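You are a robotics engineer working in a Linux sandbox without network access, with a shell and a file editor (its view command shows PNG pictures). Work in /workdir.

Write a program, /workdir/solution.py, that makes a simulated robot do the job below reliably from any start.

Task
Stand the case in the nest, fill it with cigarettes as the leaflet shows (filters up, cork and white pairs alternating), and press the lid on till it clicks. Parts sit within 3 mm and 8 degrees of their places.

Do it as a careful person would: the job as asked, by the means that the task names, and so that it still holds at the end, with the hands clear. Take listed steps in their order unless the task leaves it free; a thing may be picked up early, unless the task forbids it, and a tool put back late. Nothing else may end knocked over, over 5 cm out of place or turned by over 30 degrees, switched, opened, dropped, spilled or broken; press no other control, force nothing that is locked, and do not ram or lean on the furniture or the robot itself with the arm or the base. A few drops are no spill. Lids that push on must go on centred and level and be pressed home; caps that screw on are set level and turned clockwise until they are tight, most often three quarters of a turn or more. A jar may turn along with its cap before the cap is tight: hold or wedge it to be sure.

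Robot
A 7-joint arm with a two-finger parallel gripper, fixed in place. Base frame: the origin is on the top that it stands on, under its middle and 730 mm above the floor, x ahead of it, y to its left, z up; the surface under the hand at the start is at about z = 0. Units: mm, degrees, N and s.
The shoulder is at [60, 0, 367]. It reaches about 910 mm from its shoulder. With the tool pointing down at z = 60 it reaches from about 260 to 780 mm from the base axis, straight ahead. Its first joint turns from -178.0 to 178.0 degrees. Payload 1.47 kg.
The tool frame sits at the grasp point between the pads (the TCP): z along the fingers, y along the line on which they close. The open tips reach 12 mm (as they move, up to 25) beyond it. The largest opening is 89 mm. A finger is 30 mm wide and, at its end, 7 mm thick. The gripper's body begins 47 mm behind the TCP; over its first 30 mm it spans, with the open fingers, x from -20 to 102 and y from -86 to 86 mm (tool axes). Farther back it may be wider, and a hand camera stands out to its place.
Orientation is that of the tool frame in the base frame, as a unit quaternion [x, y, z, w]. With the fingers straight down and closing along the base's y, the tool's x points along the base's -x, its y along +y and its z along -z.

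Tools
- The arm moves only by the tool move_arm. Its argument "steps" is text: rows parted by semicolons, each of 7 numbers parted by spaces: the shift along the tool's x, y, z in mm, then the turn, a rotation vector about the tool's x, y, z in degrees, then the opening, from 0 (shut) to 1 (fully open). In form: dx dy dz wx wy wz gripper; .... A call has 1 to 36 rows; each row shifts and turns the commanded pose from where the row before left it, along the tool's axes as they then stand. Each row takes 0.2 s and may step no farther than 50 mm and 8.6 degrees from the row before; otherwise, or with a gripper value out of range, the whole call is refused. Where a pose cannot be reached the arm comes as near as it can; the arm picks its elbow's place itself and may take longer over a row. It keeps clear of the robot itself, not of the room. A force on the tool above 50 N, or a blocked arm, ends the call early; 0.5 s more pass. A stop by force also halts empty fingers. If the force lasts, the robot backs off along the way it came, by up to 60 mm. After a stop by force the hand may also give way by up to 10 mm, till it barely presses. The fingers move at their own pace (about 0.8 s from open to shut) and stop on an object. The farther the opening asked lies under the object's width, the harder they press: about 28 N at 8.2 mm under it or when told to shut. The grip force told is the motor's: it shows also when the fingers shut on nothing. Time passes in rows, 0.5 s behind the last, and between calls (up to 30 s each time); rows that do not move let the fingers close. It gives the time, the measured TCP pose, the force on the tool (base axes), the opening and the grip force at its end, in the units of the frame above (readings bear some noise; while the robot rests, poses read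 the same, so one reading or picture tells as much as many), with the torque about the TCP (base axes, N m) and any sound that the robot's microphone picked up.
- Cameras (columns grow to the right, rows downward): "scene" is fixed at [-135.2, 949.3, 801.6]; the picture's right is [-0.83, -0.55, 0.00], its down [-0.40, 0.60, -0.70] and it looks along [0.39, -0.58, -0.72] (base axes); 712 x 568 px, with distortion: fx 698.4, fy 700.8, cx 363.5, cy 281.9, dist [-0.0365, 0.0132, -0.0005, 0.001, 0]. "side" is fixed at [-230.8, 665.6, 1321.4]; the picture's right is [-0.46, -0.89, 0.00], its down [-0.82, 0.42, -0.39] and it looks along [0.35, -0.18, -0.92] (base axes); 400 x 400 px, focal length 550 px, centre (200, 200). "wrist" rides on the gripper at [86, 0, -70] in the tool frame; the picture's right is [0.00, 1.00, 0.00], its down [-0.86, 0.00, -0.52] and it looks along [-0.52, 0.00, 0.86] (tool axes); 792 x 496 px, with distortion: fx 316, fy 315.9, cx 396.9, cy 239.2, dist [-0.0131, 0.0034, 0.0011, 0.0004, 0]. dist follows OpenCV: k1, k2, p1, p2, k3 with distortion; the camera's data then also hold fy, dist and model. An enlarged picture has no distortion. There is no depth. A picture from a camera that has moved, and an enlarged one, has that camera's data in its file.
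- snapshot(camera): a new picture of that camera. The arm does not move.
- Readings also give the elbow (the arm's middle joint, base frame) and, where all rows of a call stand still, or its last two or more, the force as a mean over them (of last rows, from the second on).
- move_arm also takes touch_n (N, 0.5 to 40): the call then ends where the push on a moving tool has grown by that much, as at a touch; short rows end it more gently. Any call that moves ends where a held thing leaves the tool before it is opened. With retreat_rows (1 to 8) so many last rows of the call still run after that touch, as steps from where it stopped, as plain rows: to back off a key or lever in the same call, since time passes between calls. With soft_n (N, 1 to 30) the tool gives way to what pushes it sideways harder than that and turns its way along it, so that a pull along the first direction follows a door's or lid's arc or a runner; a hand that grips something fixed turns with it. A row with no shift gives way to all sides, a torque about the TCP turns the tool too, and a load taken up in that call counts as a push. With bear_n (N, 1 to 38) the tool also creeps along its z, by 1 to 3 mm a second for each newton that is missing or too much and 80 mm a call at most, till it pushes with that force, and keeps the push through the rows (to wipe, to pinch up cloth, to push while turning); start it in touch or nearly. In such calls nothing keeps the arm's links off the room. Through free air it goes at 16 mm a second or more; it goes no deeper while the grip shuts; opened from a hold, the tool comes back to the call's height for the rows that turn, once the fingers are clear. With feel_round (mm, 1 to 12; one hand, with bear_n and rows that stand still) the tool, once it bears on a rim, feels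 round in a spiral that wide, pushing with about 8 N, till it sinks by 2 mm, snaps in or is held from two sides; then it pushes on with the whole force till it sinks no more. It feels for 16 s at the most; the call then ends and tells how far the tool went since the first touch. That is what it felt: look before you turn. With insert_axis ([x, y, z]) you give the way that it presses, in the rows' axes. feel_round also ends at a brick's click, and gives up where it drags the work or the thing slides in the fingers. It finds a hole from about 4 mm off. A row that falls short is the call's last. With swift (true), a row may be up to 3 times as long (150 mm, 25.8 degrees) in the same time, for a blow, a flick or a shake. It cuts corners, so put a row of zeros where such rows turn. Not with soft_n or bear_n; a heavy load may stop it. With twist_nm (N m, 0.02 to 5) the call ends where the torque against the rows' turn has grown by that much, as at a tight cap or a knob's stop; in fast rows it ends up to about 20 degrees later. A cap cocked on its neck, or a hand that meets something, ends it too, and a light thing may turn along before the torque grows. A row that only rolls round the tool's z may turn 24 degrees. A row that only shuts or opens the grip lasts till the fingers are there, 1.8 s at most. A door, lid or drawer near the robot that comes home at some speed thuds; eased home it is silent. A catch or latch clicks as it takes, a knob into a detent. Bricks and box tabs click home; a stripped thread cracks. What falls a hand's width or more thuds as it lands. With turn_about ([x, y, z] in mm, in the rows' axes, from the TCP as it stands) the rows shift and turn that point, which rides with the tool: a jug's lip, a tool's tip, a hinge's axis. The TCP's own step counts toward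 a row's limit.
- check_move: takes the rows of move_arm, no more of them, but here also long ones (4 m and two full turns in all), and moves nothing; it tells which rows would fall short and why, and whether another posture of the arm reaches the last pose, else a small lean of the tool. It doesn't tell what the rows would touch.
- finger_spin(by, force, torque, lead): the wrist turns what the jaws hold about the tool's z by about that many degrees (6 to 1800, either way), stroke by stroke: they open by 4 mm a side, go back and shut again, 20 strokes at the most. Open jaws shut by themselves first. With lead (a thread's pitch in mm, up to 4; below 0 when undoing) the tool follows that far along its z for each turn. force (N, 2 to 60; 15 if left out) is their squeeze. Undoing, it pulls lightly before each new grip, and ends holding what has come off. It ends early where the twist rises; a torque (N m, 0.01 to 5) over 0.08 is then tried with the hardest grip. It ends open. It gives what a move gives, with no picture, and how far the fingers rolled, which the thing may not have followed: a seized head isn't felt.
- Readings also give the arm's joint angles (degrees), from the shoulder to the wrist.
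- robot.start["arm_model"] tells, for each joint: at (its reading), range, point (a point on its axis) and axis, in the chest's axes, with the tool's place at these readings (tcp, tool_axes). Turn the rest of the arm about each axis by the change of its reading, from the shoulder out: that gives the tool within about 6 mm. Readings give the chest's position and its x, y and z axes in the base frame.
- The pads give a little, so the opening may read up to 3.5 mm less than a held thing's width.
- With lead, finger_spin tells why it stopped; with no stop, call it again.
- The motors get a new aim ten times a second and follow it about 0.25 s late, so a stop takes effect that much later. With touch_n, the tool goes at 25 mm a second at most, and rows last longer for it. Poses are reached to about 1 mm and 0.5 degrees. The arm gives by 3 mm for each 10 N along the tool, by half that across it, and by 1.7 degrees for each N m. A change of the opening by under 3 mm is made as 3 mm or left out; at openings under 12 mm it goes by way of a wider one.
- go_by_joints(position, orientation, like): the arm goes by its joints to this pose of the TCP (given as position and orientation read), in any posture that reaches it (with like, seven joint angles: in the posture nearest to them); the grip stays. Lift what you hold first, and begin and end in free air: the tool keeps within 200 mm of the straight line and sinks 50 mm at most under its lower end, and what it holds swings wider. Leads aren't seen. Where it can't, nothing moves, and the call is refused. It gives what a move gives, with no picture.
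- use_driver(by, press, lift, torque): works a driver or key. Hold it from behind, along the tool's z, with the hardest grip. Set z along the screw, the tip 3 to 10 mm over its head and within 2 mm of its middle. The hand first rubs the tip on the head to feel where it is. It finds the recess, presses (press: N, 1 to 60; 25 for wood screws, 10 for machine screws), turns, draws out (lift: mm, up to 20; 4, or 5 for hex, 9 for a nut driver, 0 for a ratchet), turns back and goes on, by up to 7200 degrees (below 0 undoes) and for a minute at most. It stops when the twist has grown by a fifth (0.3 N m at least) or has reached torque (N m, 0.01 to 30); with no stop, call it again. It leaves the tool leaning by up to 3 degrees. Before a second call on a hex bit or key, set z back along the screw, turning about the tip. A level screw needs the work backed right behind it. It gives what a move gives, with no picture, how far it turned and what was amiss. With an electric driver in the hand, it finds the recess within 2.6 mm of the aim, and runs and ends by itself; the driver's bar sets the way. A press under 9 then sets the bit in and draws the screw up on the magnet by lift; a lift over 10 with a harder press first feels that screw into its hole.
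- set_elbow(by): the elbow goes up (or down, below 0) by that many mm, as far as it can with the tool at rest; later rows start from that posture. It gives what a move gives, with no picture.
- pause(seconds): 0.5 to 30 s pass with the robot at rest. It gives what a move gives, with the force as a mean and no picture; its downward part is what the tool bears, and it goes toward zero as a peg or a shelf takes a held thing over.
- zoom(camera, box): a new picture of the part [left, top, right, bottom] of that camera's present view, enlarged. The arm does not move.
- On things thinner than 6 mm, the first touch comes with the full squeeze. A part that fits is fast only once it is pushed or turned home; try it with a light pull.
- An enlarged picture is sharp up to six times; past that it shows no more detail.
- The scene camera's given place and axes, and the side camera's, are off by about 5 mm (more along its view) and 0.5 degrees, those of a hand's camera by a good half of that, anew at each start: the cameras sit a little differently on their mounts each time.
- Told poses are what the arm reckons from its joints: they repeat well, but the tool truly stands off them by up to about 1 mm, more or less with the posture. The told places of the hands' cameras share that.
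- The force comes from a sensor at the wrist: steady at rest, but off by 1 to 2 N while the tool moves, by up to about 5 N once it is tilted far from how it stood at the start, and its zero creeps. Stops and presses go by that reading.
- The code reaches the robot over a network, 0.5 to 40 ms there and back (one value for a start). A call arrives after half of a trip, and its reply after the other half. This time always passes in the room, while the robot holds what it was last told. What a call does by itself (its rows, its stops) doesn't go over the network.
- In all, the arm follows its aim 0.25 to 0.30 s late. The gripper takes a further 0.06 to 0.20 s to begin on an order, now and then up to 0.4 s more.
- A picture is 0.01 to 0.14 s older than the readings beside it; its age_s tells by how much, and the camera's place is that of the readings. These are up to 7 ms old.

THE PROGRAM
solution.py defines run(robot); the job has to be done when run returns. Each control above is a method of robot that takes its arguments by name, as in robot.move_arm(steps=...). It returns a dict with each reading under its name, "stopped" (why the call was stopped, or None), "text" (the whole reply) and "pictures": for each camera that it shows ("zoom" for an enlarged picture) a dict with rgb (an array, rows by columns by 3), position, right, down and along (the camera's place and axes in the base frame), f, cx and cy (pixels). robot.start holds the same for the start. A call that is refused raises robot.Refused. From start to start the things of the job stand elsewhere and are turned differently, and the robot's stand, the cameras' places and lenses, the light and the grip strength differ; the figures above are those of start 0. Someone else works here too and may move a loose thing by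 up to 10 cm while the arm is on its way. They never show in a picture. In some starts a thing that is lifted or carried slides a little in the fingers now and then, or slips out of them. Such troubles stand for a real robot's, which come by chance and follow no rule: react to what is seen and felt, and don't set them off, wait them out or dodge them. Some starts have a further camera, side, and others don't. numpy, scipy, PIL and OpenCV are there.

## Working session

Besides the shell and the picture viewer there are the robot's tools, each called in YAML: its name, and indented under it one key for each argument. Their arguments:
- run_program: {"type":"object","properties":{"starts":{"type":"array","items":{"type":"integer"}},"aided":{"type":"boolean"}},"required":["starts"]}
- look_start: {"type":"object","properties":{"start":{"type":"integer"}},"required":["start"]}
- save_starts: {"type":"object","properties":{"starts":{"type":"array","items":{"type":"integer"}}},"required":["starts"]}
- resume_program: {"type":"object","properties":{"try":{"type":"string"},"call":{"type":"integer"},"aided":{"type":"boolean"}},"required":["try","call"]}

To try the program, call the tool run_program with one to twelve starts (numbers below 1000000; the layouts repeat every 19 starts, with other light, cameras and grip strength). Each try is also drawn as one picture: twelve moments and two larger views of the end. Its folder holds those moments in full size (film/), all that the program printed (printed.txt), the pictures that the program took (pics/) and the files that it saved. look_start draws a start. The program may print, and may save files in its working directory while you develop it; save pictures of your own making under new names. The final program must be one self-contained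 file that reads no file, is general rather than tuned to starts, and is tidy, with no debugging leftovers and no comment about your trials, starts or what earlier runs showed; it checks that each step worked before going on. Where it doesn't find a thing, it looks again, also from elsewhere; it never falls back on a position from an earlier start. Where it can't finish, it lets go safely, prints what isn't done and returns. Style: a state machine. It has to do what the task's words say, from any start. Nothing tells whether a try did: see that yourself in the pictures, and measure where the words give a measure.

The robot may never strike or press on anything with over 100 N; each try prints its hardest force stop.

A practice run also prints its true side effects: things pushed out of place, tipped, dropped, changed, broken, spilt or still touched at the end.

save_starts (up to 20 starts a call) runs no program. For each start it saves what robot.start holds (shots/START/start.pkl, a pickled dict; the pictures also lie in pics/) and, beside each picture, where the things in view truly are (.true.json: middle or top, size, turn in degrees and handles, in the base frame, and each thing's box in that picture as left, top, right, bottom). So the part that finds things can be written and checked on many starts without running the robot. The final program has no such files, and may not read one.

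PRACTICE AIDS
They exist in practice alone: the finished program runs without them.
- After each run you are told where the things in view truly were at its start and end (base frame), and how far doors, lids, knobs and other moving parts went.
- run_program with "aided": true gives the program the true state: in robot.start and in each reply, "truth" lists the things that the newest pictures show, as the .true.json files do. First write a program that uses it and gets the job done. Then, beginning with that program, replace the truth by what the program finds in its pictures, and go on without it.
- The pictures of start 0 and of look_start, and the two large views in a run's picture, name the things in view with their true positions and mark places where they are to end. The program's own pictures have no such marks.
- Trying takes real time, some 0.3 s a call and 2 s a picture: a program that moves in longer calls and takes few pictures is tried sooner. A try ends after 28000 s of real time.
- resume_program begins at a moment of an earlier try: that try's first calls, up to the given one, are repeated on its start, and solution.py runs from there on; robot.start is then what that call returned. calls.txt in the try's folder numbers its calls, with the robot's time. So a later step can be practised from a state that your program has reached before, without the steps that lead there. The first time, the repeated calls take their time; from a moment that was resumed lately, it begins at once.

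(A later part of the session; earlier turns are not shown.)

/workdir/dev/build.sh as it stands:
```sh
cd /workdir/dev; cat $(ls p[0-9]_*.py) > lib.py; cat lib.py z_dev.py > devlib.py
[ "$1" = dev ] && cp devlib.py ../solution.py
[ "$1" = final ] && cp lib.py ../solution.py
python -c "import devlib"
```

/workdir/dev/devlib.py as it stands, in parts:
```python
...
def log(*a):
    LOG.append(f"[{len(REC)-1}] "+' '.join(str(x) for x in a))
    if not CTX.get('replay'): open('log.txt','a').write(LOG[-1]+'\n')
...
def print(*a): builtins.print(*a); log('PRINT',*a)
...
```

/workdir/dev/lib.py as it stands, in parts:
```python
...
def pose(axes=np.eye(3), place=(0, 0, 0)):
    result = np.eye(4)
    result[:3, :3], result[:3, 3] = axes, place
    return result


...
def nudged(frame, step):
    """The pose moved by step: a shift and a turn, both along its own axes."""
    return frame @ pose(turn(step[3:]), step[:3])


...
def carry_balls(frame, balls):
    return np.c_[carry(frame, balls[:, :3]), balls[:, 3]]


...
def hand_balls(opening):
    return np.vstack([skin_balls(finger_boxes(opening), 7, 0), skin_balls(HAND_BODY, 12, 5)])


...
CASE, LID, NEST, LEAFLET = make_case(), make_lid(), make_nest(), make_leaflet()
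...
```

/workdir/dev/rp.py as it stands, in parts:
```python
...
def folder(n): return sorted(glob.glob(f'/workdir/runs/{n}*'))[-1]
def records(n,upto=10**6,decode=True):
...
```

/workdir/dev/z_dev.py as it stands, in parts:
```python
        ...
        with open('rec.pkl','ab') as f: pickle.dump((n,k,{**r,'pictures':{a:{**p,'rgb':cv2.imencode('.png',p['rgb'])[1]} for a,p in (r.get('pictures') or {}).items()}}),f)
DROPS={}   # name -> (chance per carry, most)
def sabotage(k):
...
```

run_program:
  starts: [59157,59671,60185,60699,61213,61727,62241,62755,63269,57615]

```text
start 59157: the program ran to its end; ended at 466 s after 307 calls; force stops 0; side effects: none; picture: runs/041_start59157/film.png
truly, at the start (base frame, mm): packing nest middle [521.0, 146.0, 18.0], turned 45.0 degrees; cigarette case middle [432.0, -18.0, 36.0], turned 47.0 degrees; cork-tipped cigarette middle [658.0, 394.0, 61.0], turned 38.0 degrees; cork-tipped cigarette middle [614.0, 360.0, 61.0], turned 38.0 degrees; cork-tipped cigarette middle [571.0, 327.0, 61.0], turned 38.0 degrees; cork-tipped cigarette middle [707.0, 331.0, 61.0], turned 38.0 degrees; cork-tipped cigarette middle [663.0, 297.0, 61.0], turned 38.0 degrees; cork-tipped cigarette middle [620.0, 263.0, 61.0], turned 38.0 degrees; white-tipped cigarette middle [406.0, 45.0, 61.0], turned 41.0 degrees; white-tipped cigarette middle [369.0, 12.0, 61.0], turned 41.0 degrees; white-tipped cigarette middle [331.0, -21.0, 61.0], turned 41.0 degrees; white-tipped cigarette middle [294.0, -54.0, 61.0], turned 41.0 degrees; case lid middle [314.0, 141.0, 26.0], turned 130.0 degrees; white tip stand middle [324.0, 25.0, 23.0], turned -139.0 degrees; case leaflet middle [671.0, -9.0, 133.0], turned -135.0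 degrees; cork tip stand middle [639.0, 329.0, 23.0], turned -142.0 degrees
truly, at the end (base frame, mm): packing nest middle [521.0, 146.0, 18.0], turned 45.0 degrees; cigarette case middle [521.0, 146.0, 50.0], turned 46.0 degrees; cork-tipped cigarette middle [534.0, 168.0, 68.0], turned 15.0 degrees; cork-tipped cigarette middle [516.0, 150.0, 68.0], turned 15.0 degrees; cork-tipped cigarette middle [499.0, 132.0, 68.0], turned 16.0 degrees; white-tipped cigarette middle [534.0, 150.0, 68.0], turned 45.0 degrees; white-tipped cigarette middle [526.0, 159.0, 68.0], turned 61.0 degrees; white-tipped cigarette middle [517.0, 132.0, 68.0], turned 61.0 degrees; white-tipped cigarette middle [508.0, 141.0, 68.0], turned 77.0 degrees; case lid middle [521.0, 146.0, 98.0], turned 46.0 degrees; case leaflet middle [671.0, -9.0, 133.0], turned -135.0 degrees; cork tip stand middle [639.0, 329.0, 23.0], turned -142.0 degrees; white tip stand middle [324.0, 26.0, 23.0], turned -139.0 degrees
Done: the case is filled and shut.
calls 308 cpu 83 mem 268

start 59671: the program ran to its end; ended at 506 s after 324 calls; force stops 0; side effects: none; picture: runs/041_start59671/film.png
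truly, at the start (base frame, mm): packing nest middle [508.0, 178.0, 18.0], turned -48.0 degrees; cigarette case middle [326.0, 78.0, 47.0], turned -148.0 degrees; cork-tipped cigarette middle [665.0, 420.0, 61.0], turned 47.0 degrees; cork-tipped cigarette middle [628.0, 379.0, 61.0], turned 47.0 degrees; cork-tipped cigarette middle [591.0, 339.0, 61.0], turned 47.0 degrees; cork-tipped cigarette middle [724.0, 365.0, 61.0], turned 47.0 degrees; cork-tipped cigarette middle [687.0, 325.0, 61.0], turned 47.0 degrees; cork-tipped cigarette middle [650.0, 285.0, 61.0], turned 47.0 degrees; white-tipped cigarette middle [404.0, 46.0, 61.0], turned 48.0 degrees; white-tipped cigarette middle [371.0, 9.0, 61.0], turned 48.0 degrees; white-tipped cigarette middle [337.0, -28.0, 61.0], turned 48.0 degrees; white-tipped cigarette middle [304.0, -65.0, 61.0], turned 48.0 degrees; case lid middle [398.0, -70.0, 24.0], turned 13.0 degrees; white tip stand middle [324.0, 17.0, 23.0], turned -132.0 degrees; case leaflet middle [731.0, 37.0, 133.0], turned -136.0 degrees; filter flannel middle [228.0, -231.0, 20.0], its own corners [[216.0, -227.0, 1.0], [112.0, -239.0, 10.0], [132.0, -261.0, 41.0], [358.0, -275.0, 1.0]], 26% lying open
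truly, at the end (base frame, mm): packing nest middle [508.0, 178.0, 18.0], turned -48.0 degrees; cigarette case middle [508.0, 177.0, 50.0], turned 132.0 degrees; cork-tipped cigarette middle [520.0, 154.0, 68.0], turned 28.0 degrees; cork-tipped cigarette middle [504.0, 173.0, 68.0], turned 42.0 degrees; cork-tipped cigarette middle [487.0, 191.0, 68.0], turned 42.0 degrees; cork-tipped cigarette middle [530.0, 163.0, 68.0], turned 28.0 degrees; cork-tipped cigarette middle [512.0, 181.0, 68.0], turned 41.0 degrees; cork-tipped cigarette middle [496.0, 200.0, 68.0], turned 42.0 degrees; white-tipped cigarette middle [521.0, 172.0, 68.0], turned 71.0 degrees; white-tipped cigarette middle [512.0, 164.0, 68.0], turned 73.0 degrees; white-tipped cigarette middle [505.0, 191.0, 68.0], turned 86.0 degrees; white-tipped cigarette middle [495.0, 183.0, 68.0], turned 86.0 degrees; case lid middle [508.0, 177.0, 98.0], turned -48.0 degrees; case leaflet middle [731.0, 37.0, 133.0], turned -136.0 degrees; white tip stand middle [324.0, 17.0, 23.0], turned -132.0 degrees; cork tip stand middle [657.0, 352.0, 23.0], turned -133.0 degrees
fetch: the lid is not where it was seen
Done: the case is filled and shut.
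calls 325 cpu 90 mem 248

start 60185: the program ran to its end; ended at 585 s after 342 calls; force stops 0; side effects: none; picture: runs/041_start60185/film.png
truly, at the start (base frame, mm): packing nest middle [468.0, -265.0, 18.0], turned 59.0 degrees; cigarette case middle [168.0, -358.0, 18.0], turned -35.0 degrees; cork-tipped cigarette middle [780.0, -175.0, 61.0], turned 0.0 degrees; cork-tipped cigarette middle [725.0, -175.0, 61.0], turned 0.0 degrees; cork-tipped cigarette middle [670.0, -175.0, 61.0], turned 0.0 degrees; cork-tipped cigarette middle [780.0, -255.0, 61.0], turned 0.0 degrees; cork-tipped cigarette middle [725.0, -255.0, 61.0], turned 0.0 degrees; cork-tipped cigarette middle [670.0, -255.0, 61.0], turned 0.0 degrees; white-tipped cigarette middle [320.0, -255.0, 61.0], turned -2.0 degrees; white-tipped cigarette middle [270.0, -253.0, 61.0], turned -2.0 degrees; white-tipped cigarette middle [220.0, -252.0, 61.0], turned -2.0 degrees; white-tipped cigarette middle [170.0, -250.0, 61.0], turned -2.0 degrees; case lid middle [310.0, -316.0, 24.0], turned 165.0 degrees
truly, at the end (base frame, mm): packing nest middle [468.0, -265.0, 18.0], turned 59.0 degrees; cigarette case middle [468.0, -265.0, 50.0], turned -121.0 degrees; cork-tipped cigarette middle [450.0, -284.0, 68.0], turned -13.0 degrees; cork-tipped cigarette middle [463.0, -262.0, 68.0], turned -16.0 degrees; cork-tipped cigarette middle [476.0, -240.0, 68.0], turned -16.0 degrees; cork-tipped cigarette middle [461.0, -290.0, 68.0], turned -16.0 degrees; cork-tipped cigarette middle [473.0, -269.0, 68.0], turned -16.0 degrees; cork-tipped cigarette middle [486.0, -248.0, 68.0], turned -3.0 degrees; white-tipped cigarette middle [467.0, -279.0, 68.0], turned 14.0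 degrees; white-tipped cigarette middle [455.0, -273.0, 68.0], turned 13.0 degrees; case lid middle [468.0, -265.0, 98.0], turned 59.0 degrees; case leaflet middle [512.0, -499.0, 133.0], turned 177.0 degrees; white tip stand middle [246.0, -213.0, 23.0], turned 178.0 degrees; cork tip stand middle [725.0, -215.0, 23.0], turned 180.0 degrees
fetch: the lid is not where it was seen
Done: the case is filled and shut.
calls 343 cpu 94 mem 266

start 60699: the program ran to its end; ended at 585 s after 367 calls; force stops 0; side effects: none; picture: runs/041_start60699/film.png
truly, at the start (base frame, mm): packing nest middle [227.0, 472.0, 18.0], turned 25.0 degrees; cigarette case middle [378.0, 184.0, 43.0], turned -12.0 degrees; cork-tipped cigarette middle [225.0, 730.0, 61.0], turned 90.0 degrees; cork-tipped cigarette middle [225.0, 675.0, 61.0], turned 90.0 degrees; cork-tipped cigarette middle [225.0, 620.0, 61.0], turned 90.0 degrees; cork-tipped cigarette middle [305.0, 730.0, 61.0], turned 90.0 degrees; cork-tipped cigarette middle [305.0, 675.0, 61.0], turned 90.0 degrees; cork-tipped cigarette middle [305.0, 620.0, 61.0], turned 90.0 degrees; white-tipped cigarette middle [301.0, 263.0, 61.0], turned 98.0 degrees; white-tipped cigarette middle [308.0, 214.0, 61.0], turned 98.0 degrees; white-tipped cigarette middle [316.0, 164.0, 61.0], turned 98.0 degrees; white-tipped cigarette middle [323.0, 115.0, 61.0], turned 98.0 degrees; case lid middle [378.0, 281.0, 23.0], turned -156.0 degrees; white tip stand middle [272.0, 183.0, 23.0], turned -82.0 degrees; cork tip stand middle [265.0, 675.0, 23.0], turned -90.0 degrees; case leaflet middle [533.0, 523.0, 133.0], turned -91.0 degrees
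truly, at the end (base frame, mm): packing nest middle [227.0, 472.0, 18.0], turned 25.0 degrees; cigarette case middle [228.0, 472.0, 50.0], turned -155.0 degrees; cork-tipped cigarette middle [254.0, 477.0, 68.0], turned 85.0 degrees; cork-tipped cigarette middle [231.0, 466.0, 68.0], turned 86.0 degrees; cork-tipped cigarette middle [208.0, 455.0, 68.0], turned 85.0 degrees; cork-tipped cigarette middle [249.0, 489.0, 68.0], turned 85.0 degrees; cork-tipped cigarette middle [225.0, 478.0, 68.0], turned 85.0 degrees; cork-tipped cigarette middle [203.0, 468.0, 68.0], turned 85.0 degrees; white-tipped cigarette middle [237.0, 483.0, 68.0], turned 115.0 degrees; white-tipped cigarette middle [243.0, 472.0, 68.0], turned 130.0 degrees; white-tipped cigarette middle [214.0, 472.0, 68.0], turned 131.0 degrees; white-tipped cigarette middle [219.0, 461.0, 68.0], turned 145.0 degrees; case lid middle [228.0, 472.0, 98.0], turned -154.0 degrees; cork tip stand middle [265.0, 675.0, 23.0], turned -90.0 degrees; case leaflet middle [533.0, 523.0, 133.0], turned -91.0 degrees; white tip stand middle [272.0, 183.0, 23.0], turned -82.0 degrees
deliver: the thing slipped out of the fingers
deliver: the thing slipped out of the fingers
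Done: the case is filled and shut.
calls 368 cpu 105 mem 277

start 61213: the program ran to its end; ended at 506 s after 331 calls; force stops 0; side effects: none; picture: runs/041_start61213/film.png
truly, at the start (base frame, mm): packing nest middle [315.0, 407.0, 18.0], turned 54.0 degrees; cigarette case middle [372.0, 188.0, 43.0], turned 161.0 degrees; cork-tipped cigarette middle [225.0, 730.0, 61.0], turned 90.0 degrees; cork-tipped cigarette middle [225.0, 675.0, 61.0], turned 90.0 degrees; cork-tipped cigarette middle [225.0, 620.0, 61.0], turned 90.0 degrees; cork-tipped cigarette middle [305.0, 730.0, 61.0], turned 90.0 degrees; cork-tipped cigarette middle [305.0, 675.0, 61.0], turned 90.0 degrees; cork-tipped cigarette middle [305.0, 620.0, 61.0], turned 90.0 degrees; white-tipped cigarette middle [305.0, 275.0, 61.0], turned 90.0 degrees; white-tipped cigarette middle [305.0, 225.0, 61.0], turned 90.0 degrees; white-tipped cigarette middle [305.0, 175.0, 61.0], turned 90.0 degrees; white-tipped cigarette middle [305.0, 125.0, 61.0], turned 90.0 degrees; case lid middle [240.0, 252.0, 29.0], turned 149.0 degrees; white tip stand middle [265.0, 200.0, 23.0], turned -90.0 degrees; case leaflet middle [559.0, 463.0, 133.0], turned -92.0 degrees; filter flannel middle [375.0, -53.0, 20.0], its own corners [[363.0, -58.0, 1.0], [298.0, -140.0, 10.0], [328.0, -141.0, 41.0], [498.0, 9.0, 1.0]], 26% lying open
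truly, at the end (base frame, mm): packing nest middle [315.0, 407.0, 18.0], turned 54.0 degrees; cigarette case middle [316.0, 408.0, 50.0], turned -126.0 degrees; cork-tipped cigarette middle [336.0, 424.0, 68.0], turned 69.0 degrees; cork-tipped cigarette middle [322.0, 404.0, 68.0], turned 70.0 degrees; cork-tipped cigarette middle [306.0, 383.0, 68.0], turned 68.0 degrees; cork-tipped cigarette middle [326.0, 431.0, 68.0], turned 70.0 degrees; cork-tipped cigarette middle [310.0, 412.0, 68.0], turned 69.0 degrees; cork-tipped cigarette middle [296.0, 391.0, 68.0], turned 69.0 degrees; white-tipped cigarette middle [328.0, 414.0, 68.0], turned 130.0 degrees; white-tipped cigarette middle [303.0, 401.0, 68.0], turned 142.0 degrees; white-tipped cigarette middle [314.0, 393.0, 68.0], turned 129.0 degrees; case lid middle [316.0, 408.0, 98.0], turned 54.0 degrees; case leaflet middle [559.0, 463.0, 133.0], turned -92.0 degrees; white tip stand middle [265.0, 199.0, 23.0], turned -90.0 degrees; cork tip stand middle [266.0, 674.0, 23.0], turned -90.0 degrees
Done: the case is filled and shut.
calls 332 cpu 89 mem 251

start 61727: the program ran to its end; ended at 555 s after 348 calls; force stops 0; side effects: none; picture: runs/041_start61727/film.png
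truly, at the start (base frame, mm): packing nest middle [256.0, 391.0, 18.0], turned -74.0 degrees; cigarette case middle [167.0, 690.0, 36.0], turned 79.0 degrees; cork-tipped cigarette middle [333.0, 127.0, 61.0], turned -88.0 degrees; cork-tipped cigarette middle [331.0, 182.0, 61.0], turned -88.0 degrees; cork-tipped cigarette middle [329.0, 237.0, 61.0], turned -88.0 degrees; cork-tipped cigarette middle [253.0, 125.0, 61.0], turned -88.0 degrees; cork-tipped cigarette middle [251.0, 180.0, 61.0], turned -88.0 degrees; cork-tipped cigarette middle [249.0, 235.0, 61.0], turned -88.0 degrees; white-tipped cigarette middle [245.0, 575.0, 61.0], turned -90.0 degrees; white-tipped cigarette middle [245.0, 625.0, 61.0], turned -90.0 degrees; white-tipped cigarette middle [245.0, 675.0, 61.0], turned -90.0 degrees; white-tipped cigarette middle [245.0, 725.0, 61.0], turned -90.0 degrees; case lid middle [306.0, 719.0, 29.0], turned 155.0 degrees; cork tip stand middle [291.0, 181.0, 23.0], turned 92.0 degrees; case leaflet middle [-7.0, 446.0, 133.0], turned 88.0 degrees; white tip stand middle [285.0, 650.0, 23.0], turned 90.0 degrees
truly, at the end (base frame, mm): packing nest middle [256.0, 391.0, 18.0], turned -74.0 degrees; cigarette case middle [256.0, 392.0, 50.0], turned -74.0 degrees; cork-tipped cigarette middle [251.0, 390.0, 68.0], turned -57.0 degrees; cork-tipped cigarette middle [257.0, 366.0, 68.0], turned -57.0 degrees; cork-tipped cigarette middle [270.0, 369.0, 68.0], turned -74.0 degrees; cork-tipped cigarette middle [242.0, 414.0, 68.0], turned -58.0 degrees; cork-tipped cigarette middle [255.0, 417.0, 68.0], turned -75.0 degrees; cork-tipped cigarette middle [262.0, 394.0, 68.0], turned -74.0 degrees; white-tipped cigarette middle [247.0, 402.0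, 68.0], turned -88.0 degrees; white-tipped cigarette middle [259.0, 405.0, 68.0], turned -110.0 degrees; white-tipped cigarette middle [254.0, 378.0, 68.0], turned -104.0 degrees; white-tipped cigarette middle [265.0, 382.0, 68.0], turned 0.0 degrees; case lid middle [256.0, 392.0, 98.0], turned 106.0 degrees; case leaflet middle [-7.0, 446.0, 133.0], turned 88.0 degrees; cork tip stand middle [291.0, 180.0, 23.0], turned 92.0 degrees; white tip stand middle [285.0, 650.0, 23.0], turned 90.0 degrees
deliver: the thing slipped out of the fingers
Done: the case is filled and shut.
calls 349 cpu 94 mem 248

start 62241: the program ran to its end; ended at 459 s after 302 calls; force stops 0; side effects: none; picture: runs/041_start62241/film.png
truly, at the start (base frame, mm): packing nest middle [516.0, 153.0, 18.0], turned -6.0 degrees; cigarette case middle [335.0, -203.0, 42.0], turned 109.0 degrees; cork-tipped cigarette middle [675.0, 357.0, 61.0], turned 45.0 degrees; cork-tipped cigarette middle [636.0, 318.0, 61.0], turned 45.0 degrees; cork-tipped cigarette middle [597.0, 279.0, 61.0], turned 45.0 degrees; cork-tipped cigarette middle [732.0, 301.0, 61.0], turned 45.0 degrees; cork-tipped cigarette middle [693.0, 262.0, 61.0], turned 45.0 degrees; cork-tipped cigarette middle [654.0, 223.0, 61.0], turned 45.0 degrees; white-tipped cigarette middle [410.0, -21.0, 61.0], turned 45.0 degrees; white-tipped cigarette middle [375.0, -56.0, 61.0], turned 45.0 degrees; white-tipped cigarette middle [339.0, -92.0, 61.0], turned 45.0 degrees; white-tipped cigarette middle [304.0, -127.0, 61.0], turned 45.0 degrees; case lid middle [478.0, -60.0, 24.0], turned -13.0 degrees; filter flannel middle [228.0, -302.0, 20.0], its own corners [[216.0, -297.0, 1.0], [112.0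, -309.0, 10.0], [132.0, -331.0, 41.0], [358.0, -346.0, 1.0]], 26% lying open; white tip stand middle [329.0, -46.0, 23.0], turned -135.0 degrees; case leaflet middle [744.0, -32.0, 133.0], turned -133.0 degrees
truly, at the end (base frame, mm): packing nest middle [516.0, 153.0, 18.0], turned -6.0 degrees; cigarette case middle [516.0, 153.0, 50.0], turned 174.0 degrees; cork-tipped cigarette middle [490.0, 149.0, 68.0], turned 38.0 degrees; cork-tipped cigarette middle [515.0, 146.0, 68.0], turned 38.0 degrees; cork-tipped cigarette middle [540.0, 143.0, 68.0], turned 39.0 degrees; cork-tipped cigarette middle [492.0, 161.0, 68.0], turned 39.0 degrees; cork-tipped cigarette middle [516.0, 158.0, 68.0], turned 54.0 degrees; cork-tipped cigarette middle [541.0, 157.0, 68.0], turned 53.0 degrees; white-tipped cigarette middle [504.0, 160.0, 68.0], turned 69.0 degrees; white-tipped cigarette middle [504.0, 148.0, 68.0], turned 84.0 degrees; white-tipped cigarette middle [530.0, 157.0, 68.0], turned 84.0 degrees; white-tipped cigarette middle [527.0, 144.0, 68.0], turned 99.0 degrees; case lid middle [516.0, 153.0, 98.0], turned 174.0 degrees; case leaflet middle [744.0, -32.0, 133.0], turned -133.0 degrees; cork tip stand middle [663.0, 292.0, 23.0], turned -135.0 degrees; white tip stand middle [329.0, -46.0, 23.0], turned -135.0 degrees
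Done: the case is filled and shut.
calls 303 cpu 83 mem 251

start 62755: the program ran to its end; ended at 505 s after 330 calls; force stops 0; side effects: none; picture: runs/041_start62755/film.png
truly, at the start (base frame, mm): packing nest middle [254.0, 407.0, 18.0], turned 85.0 degrees; cigarette case middle [363.0, 738.0, 41.0], turned 8.0 degrees; cork-tipped cigarette middle [325.0, 120.0, 61.0], turned -90.0 degrees; cork-tipped cigarette middle [325.0, 175.0, 61.0], turned -90.0 degrees; cork-tipped cigarette middle [325.0, 230.0, 61.0], turned -90.0 degrees; cork-tipped cigarette middle [245.0, 120.0, 61.0], turned -90.0 degrees; cork-tipped cigarette middle [245.0, 175.0, 61.0], turned -90.0 degrees; cork-tipped cigarette middle [245.0, 230.0, 61.0], turned -90.0 degrees; white-tipped cigarette middle [187.0, 599.0, 61.0], turned -96.0 degrees; white-tipped cigarette middle [192.0, 649.0, 61.0], turned -96.0 degrees; white-tipped cigarette middle [197.0, 698.0, 61.0], turned -96.0 degrees; white-tipped cigarette middle [203.0, 748.0, 61.0], turned -96.0 degrees; case lid middle [343.0, 657.0, 24.0], turned -31.0 degrees; case leaflet middle [15.0, 473.0, 133.0], turned 88.0 degrees; cork tip stand middle [285.0, 175.0, 23.0], turned 90.0 degrees
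truly, at the end (base frame, mm): packing nest middle [254.0, 407.0, 18.0], turned 85.0 degrees; cigarette case middle [254.0, 408.0, 50.0], turned -95.0 degrees; cork-tipped cigarette middle [247.0, 408.0, 68.0], turned -49.0 degrees; cork-tipped cigarette middle [249.0, 434.0, 68.0], turned -50.0 degrees; cork-tipped cigarette middle [262.0, 433.0, 68.0], turned -65.0 degrees; cork-tipped cigarette middle [245.0, 384.0, 68.0], turned -49.0 degrees; cork-tipped cigarette middle [258.0, 382.0, 68.0], turned -80.0 degrees; cork-tipped cigarette middle [260.0, 407.0, 68.0], turned -65.0 degrees; white-tipped cigarette middle [246.0, 397.0, 68.0], turned -125.0 degrees; white-tipped cigarette middle [258.0, 395.0, 68.0], turned -125.0 degrees; white-tipped cigarette middle [248.0, 422.0, 68.0], turned -124.0 degrees; white-tipped cigarette middle [260.0, 421.0, 68.0], turned -110.0 degrees; case lid middle [254.0, 408.0, 98.0], turned -95.0 degrees; case leaflet middle [15.0, 473.0, 133.0], turned 88.0 degrees; cork tip stand middle [285.0, 174.0, 23.0], turned 90.0 degrees; white tip stand middle [235.0, 669.0, 23.0], turned 84.0 degrees
Done: the case is filled and shut.
calls 331 cpu 97 mem 275

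start 63269: the program ran to its end; ended at 579 s after 365 calls; force stops 0; side effects: none; picture: runs/041_start63269/film.png
truly, at the start (base frame, mm): packing nest middle [336.0, 385.0, 18.0], turned 115.0 degrees; cigarette case middle [169.0, 716.0, 42.0], turned 161.0 degrees; cork-tipped cigarette middle [325.0, 120.0, 61.0], turned -90.0 degrees; cork-tipped cigarette middle [325.0, 175.0, 61.0], turned -90.0 degrees; cork-tipped cigarette middle [325.0, 230.0, 61.0], turned -90.0 degrees; cork-tipped cigarette middle [245.0, 120.0, 61.0], turned -90.0 degrees; cork-tipped cigarette middle [245.0, 175.0, 61.0], turned -90.0 degrees; cork-tipped cigarette middle [245.0, 230.0, 61.0], turned -90.0 degrees; white-tipped cigarette middle [244.0, 602.0, 61.0], turned -90.0 degrees; white-tipped cigarette middle [244.0, 652.0, 61.0], turned -90.0 degrees; white-tipped cigarette middle [245.0, 702.0, 61.0], turned -90.0 degrees; white-tipped cigarette middle [245.0, 752.0, 61.0], turned -90.0 degrees; case lid middle [385.0, 699.0, 25.0], turned -136.0 degrees; case leaflet middle [20.0, 521.0, 133.0], turned 90.0 degrees
truly, at the end (base frame, mm): packing nest middle [336.0, 385.0, 18.0], turned 115.0 degrees; cigarette case middle [336.0, 385.0, 50.0], turned 115.0 degrees; white-tipped cigarette middle [336.0, 371.0, 68.0], turned -110.0 degrees; white-tipped cigarette middle [347.0, 377.0, 68.0], turned -110.0 degrees; white-tipped cigarette middle [325.0, 395.0, 68.0], turned -110.0 degrees; white-tipped cigarette middle [337.0, 400.0, 68.0], turned -110.0 degrees; case lid middle [336.0, 385.0, 98.0], turned -65.0 degrees; cork tip stand middle [285.0, 175.0, 23.0], turned 90.0 degrees; case leaflet middle [20.0, 521.0, 133.0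], turned 90.0 degrees; white tip stand middle [285.0, 677.0, 23.0], turned 90.0 degrees
deliver: the thing slipped out of the fingers
fetch: the lid is not where it was seen
Done: the case is filled and shut.
calls 366 cpu 104 mem 252

start 57615: the program ran to its end; ended at 526 s after 330 calls; force stops 0; side effects: none; picture: runs/041_start57615/film.png
truly, at the start (base frame, mm): packing nest middle [269.0, 354.0, 18.0], turned -39.0 degrees; cigarette case middle [217.0, 72.0, 47.0], turned -155.0 degrees; cork-tipped cigarette middle [231.0, 621.0, 61.0], turned 86.0 degrees; cork-tipped cigarette middle [227.0, 566.0, 61.0], turned 86.0 degrees; cork-tipped cigarette middle [224.0, 511.0, 61.0], turned 86.0 degrees; cork-tipped cigarette middle [311.0, 615.0, 61.0], turned 86.0 degrees; cork-tipped cigarette middle [307.0, 560.0, 61.0], turned 86.0 degrees; cork-tipped cigarette middle [304.0, 505.0, 61.0], turned 86.0 degrees; white-tipped cigarette middle [328.0, 166.0, 61.0], turned 82.0 degrees; white-tipped cigarette middle [320.0, 117.0, 61.0], turned 82.0 degrees; white-tipped cigarette middle [313.0, 67.0, 61.0], turned 82.0 degrees; white-tipped cigarette middle [306.0, 18.0, 61.0], turned 82.0 degrees; case lid middle [376.0, 36.0, 24.0], turned -47.0 degrees; cork tip stand middle [267.0, 563.0, 23.0], turned -94.0 degrees; muslin middle [263.0, 790.0, 22.0], its own corners [[270.0, 826.0, 1.0], [363.0, 822.0, 20.0], [199.0, 790.0, 42.0], [129.0, 806.0, 5.0]], 20% lying open
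truly, at the end (base frame, mm): packing nest middle [269.0, 354.0, 18.0], turned -39.0 degrees; cigarette case middle [269.0, 354.0, 50.0], turned -39.0 degrees; cork-tipped cigarette middle [285.0, 334.0, 68.0], turned 65.0 degrees; cork-tipped cigarette middle [265.0, 349.0, 68.0], turned 81.0 degrees; cork-tipped cigarette middle [246.0, 365.0, 68.0], turned 80.0 degrees; cork-tipped cigarette middle [292.0, 343.0, 68.0], turned 66.0 degrees; cork-tipped cigarette middle [274.0, 360.0, 68.0], turned 81.0 degrees; cork-tipped cigarette middle [254.0, 376.0, 68.0], turned 81.0 degrees; white-tipped cigarette middle [283.0, 351.0, 68.0], turned 96.0 degrees; white-tipped cigarette middle [275.0, 341.0, 68.0], turned 111.0 degrees; white-tipped cigarette middle [263.0, 367.0, 68.0], turned 125.0 degrees; white-tipped cigarette middle [256.0, 357.0, 68.0], turned 141.0 degrees; case lid middle [269.0, 354.0, 98.0], turned -39.0 degrees; cork tip stand middle [267.0, 563.0, 23.0], turned -94.0 degrees; case leaflet middle [549.0, 255.0, 133.0], turned -92.0 degrees; white tip stand middle [277.0, 98.0, 23.0], turned -98.0 degrees
Done: the case is filled and shut.
calls 331 cpu 96 mem 275
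```

```bash
cd /workdir/dev && for s in 59671 60185 63269; do echo == $s; grep -B4 -A4 "lid is not where" ../runs/041_start$s/log.txt | cut -c1-150; done; grep -l "lid is not where\|case is not where\|nest is not where\|cigarette is not where" ../runs/0[2-4]*/log.txt | wc -l;  grep -H "fetch: the .* is not where" ../runs/0{24,25,29,32,33,39,40,41}*/log.txt | cut -c9-120
```

```text
== 59671
[272] identify lid [396.9 -69.8  25.1] tilt 107.1 moved [ 0.1  0.2 -0.8] 0.6deg q0.84 m1.01 
[272] choose lid 2 w72/88 skew 0 lean 62/45 head 103/42 to [506.7 176.9  74. ] 2.0s
[274] untwist [-14.   -5.   -0.4 157.2   0.3  27.8 -52.9]
[276] confirm lid [396.3 -68.2  25.3] tilt 107.1 moved [-0.5  1.6  0.2] 0.4deg q0.11 m-0.32 
[276] PRINT fetch: the lid is not where it was seen
[281] identify lid [451.7 -78.6  25.8] tilt 3.1 moved [54.8 -8.8  0.7] 110.1deg q0.26 m0.69 
[286] suggest lid [451. -84.  19.] [ 252. -255.   28.] [ 272. -193.   46.] 1.4s 
[290] identify lid [450.8 -83.9  18.6] tilt 90.3 moved [-0.7  0.4 -0.5] 1.1deg q0.98 m0.95 
[290] choose lid 2 w72/88 skew 0 lean 53/38 head 111/42 to [506.7 176.9  74. ] 1.5s
== 60185
[268] inspect 10 0.4s
[272] identify lid [ 309.5 -315.8   25.2] tilt 77.9 moved [ 0.1  0.2 -0.2] 0.2deg q0.91 m0.99 
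[272] choose lid 2 w72/88 skew 0 lean 40/38 head -103/-31 to [ 468.  -264.8   74.2] 2.1s
[274] confirm lid [ 282.9 -339.8   25.1] tilt 78.6 moved [-26.6 -23.9  -0.2] 1.1deg q-0.18 m0.52 
[274] PRINT fetch: the lid is not where it was seen
[279] identify lid [ 263.3 -367.7   36.9] tilt 1.4 moved [-46.2 -51.9  11.7] 87.6deg q0.13 m0.55 
[284] suggest lid [ 259. -365.   18.] [ 271. -362.   40.] [  18. -368.   38.] 1.5s 
[288] identify lid [ 259.2 -365.2   19. ] tilt 89.7 moved [-0.2 -0.1  1.2] 0.8deg q0.94 m0.84 
[288] choose lid 2 NONE 0.6s
== 63269
[292] choose lid 2 NONE 0.2s
[292] choose lid 36 NONE 0.0s
[292] choose lid 36 w48/64 skew 0 lean 23/30 head 40/-54 to [520.6  35.9  18.1] 0.5s
[294] confirm lid [383.7 699.1  26.6] tilt 82.6 moved [-1.   1.1  0. ] 0.1deg q0.07 m-1.06 
[294] PRINT fetch: the lid is not where it was seen
[299] identify lid [441.2 661.3  43.6] tilt 93.7 moved [ 56.4 -36.7  17.1] 82.5deg q0.24 m0.03 
[304] suggest lid [459. 652.  18.] [186. 874.  43.] 1.5s 
[308] identify lid [459.4 651.3  18.8] tilt 89.3 moved [ 0.4 -1.1  0.8] 0.6deg q0.96 m1.00 
[308] choose lid 2 NONE 0.0s
36
025_start94/log.txt:[300] PRINT fetch: the lid is not where it was seen
039_start53611/log.txt:[273] PRINT fetch: the lid is not where it was seen
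041_start59671/log.txt:[276] PRINT fetch: the lid is not where it was seen
041_start60185/log.txt:[274] PRINT fetch: the lid is not where it was seen
041_start63269/log.txt:[294] PRINT fetch: the lid is not where it was seengrep: ../runs/029*/log.txt: No such file or directory
```

```bash
cd /workdir/dev && cat > t_bump.py <<'E'
import sys,rp
from lib import *
for run,lo,hi in (('041_start59671',272,276),('041_start60185',272,274),('041_start63269',292,294),('039_start53611',271,273)):
    import re
    R=rp.records(run,hi,decode=False)
    l=[l for l in open(rp.folder(run)+'/log.txt') if l.startswith(f'[{lo}] identify lid')][0]
    c=np.array(l.split('[')[2].split(']')[0].split(),float)
    out=[]
    for i in range(lo+1,hi):
        n,k,r=R[i]; p=R[i-1][2]
        if n!='move_arm': out.append(n); continue
        t=pose(Rotation.from_quat(p['orientation']).as_matrix(),p['position']); d=[]
        for row in k['steps'].split('; '):
            v=np.array(row.split(),float); t=nudged(t,v[:6]); b=carry_balls(t,hand_balls(88.0)); d.append((np.linalg.norm(b[:,:3]-c,axis=1)-b[:,3]).min())
        out.append((round(min(d)),round(d[-1]),r['contact_force'],r.get('heard')))
    print(run,'lid radius',round(LID.radius),out)
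E
python t_bump.py
```

```text
Traceback (most recent call last):
  File "/workdir/dev/t_bump.py", line 12, in <module>
    t=pose(Rotation.from_quat(p['orientation']).as_matrix(),p['position']); d=[]
                              ~^^^^^^^^^^^^^^^
KeyError: 'orientation'
```

```bash
cd /workdir/dev && sed -i "s/p=R\[i-1\]\[2\]/p=next(x[2] for x in R[i-1::-1] if 'orientation' in x[2])/" t_bump.py && python t_bump.py
```

```text
041_start59671 lid radius 47 [(121, 121, [-0.1, 0.2, -0.3], None), 'go_by_joints', (81, 81, [-0.6, -0.7, 0.0], None)]
041_start60185 lid radius 47 [(78, 78, [0.1, 0.4, 0.0], None)]
041_start63269 lid radius 47 [(81, 81, [-0.1, -0.6, 1.1], None)]
039_start53611 lid radius 47 [(78, 78, [0.9, -0.4, -0.1], None)]
```

```bash
cd /workdir/dev && sed -i "s/^DROPS={}/DROPS={'case':(0.7,1),'lid':(0.7,1),'cigarette':(0.12,2)}/" z_dev.py && sh build.sh dev && sed -i "s/^DROPS={.*}  /DROPS={}  /" z_dev.py && grep -n "^DROPS" z_dev.py ../solution.py; python -c "
print([(s,s%19) for s in range(64011,64011+10*515,515)])"
```

```text
z_dev.py:15:DROPS={}   # name -> (chance per carry, most)
../solution.py:2386:DROPS={'case':(0.7,1),'lid':(0.7,1),'cigarette':(0.12,2)}   # name -> (chance per carry, most)
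[(64011, 0), (64526, 2), (65041, 4), (65556, 6), (66071, 8), (66586, 10), (67101, 12), (67616, 14), (68131, 16), (68646, 18)]
```

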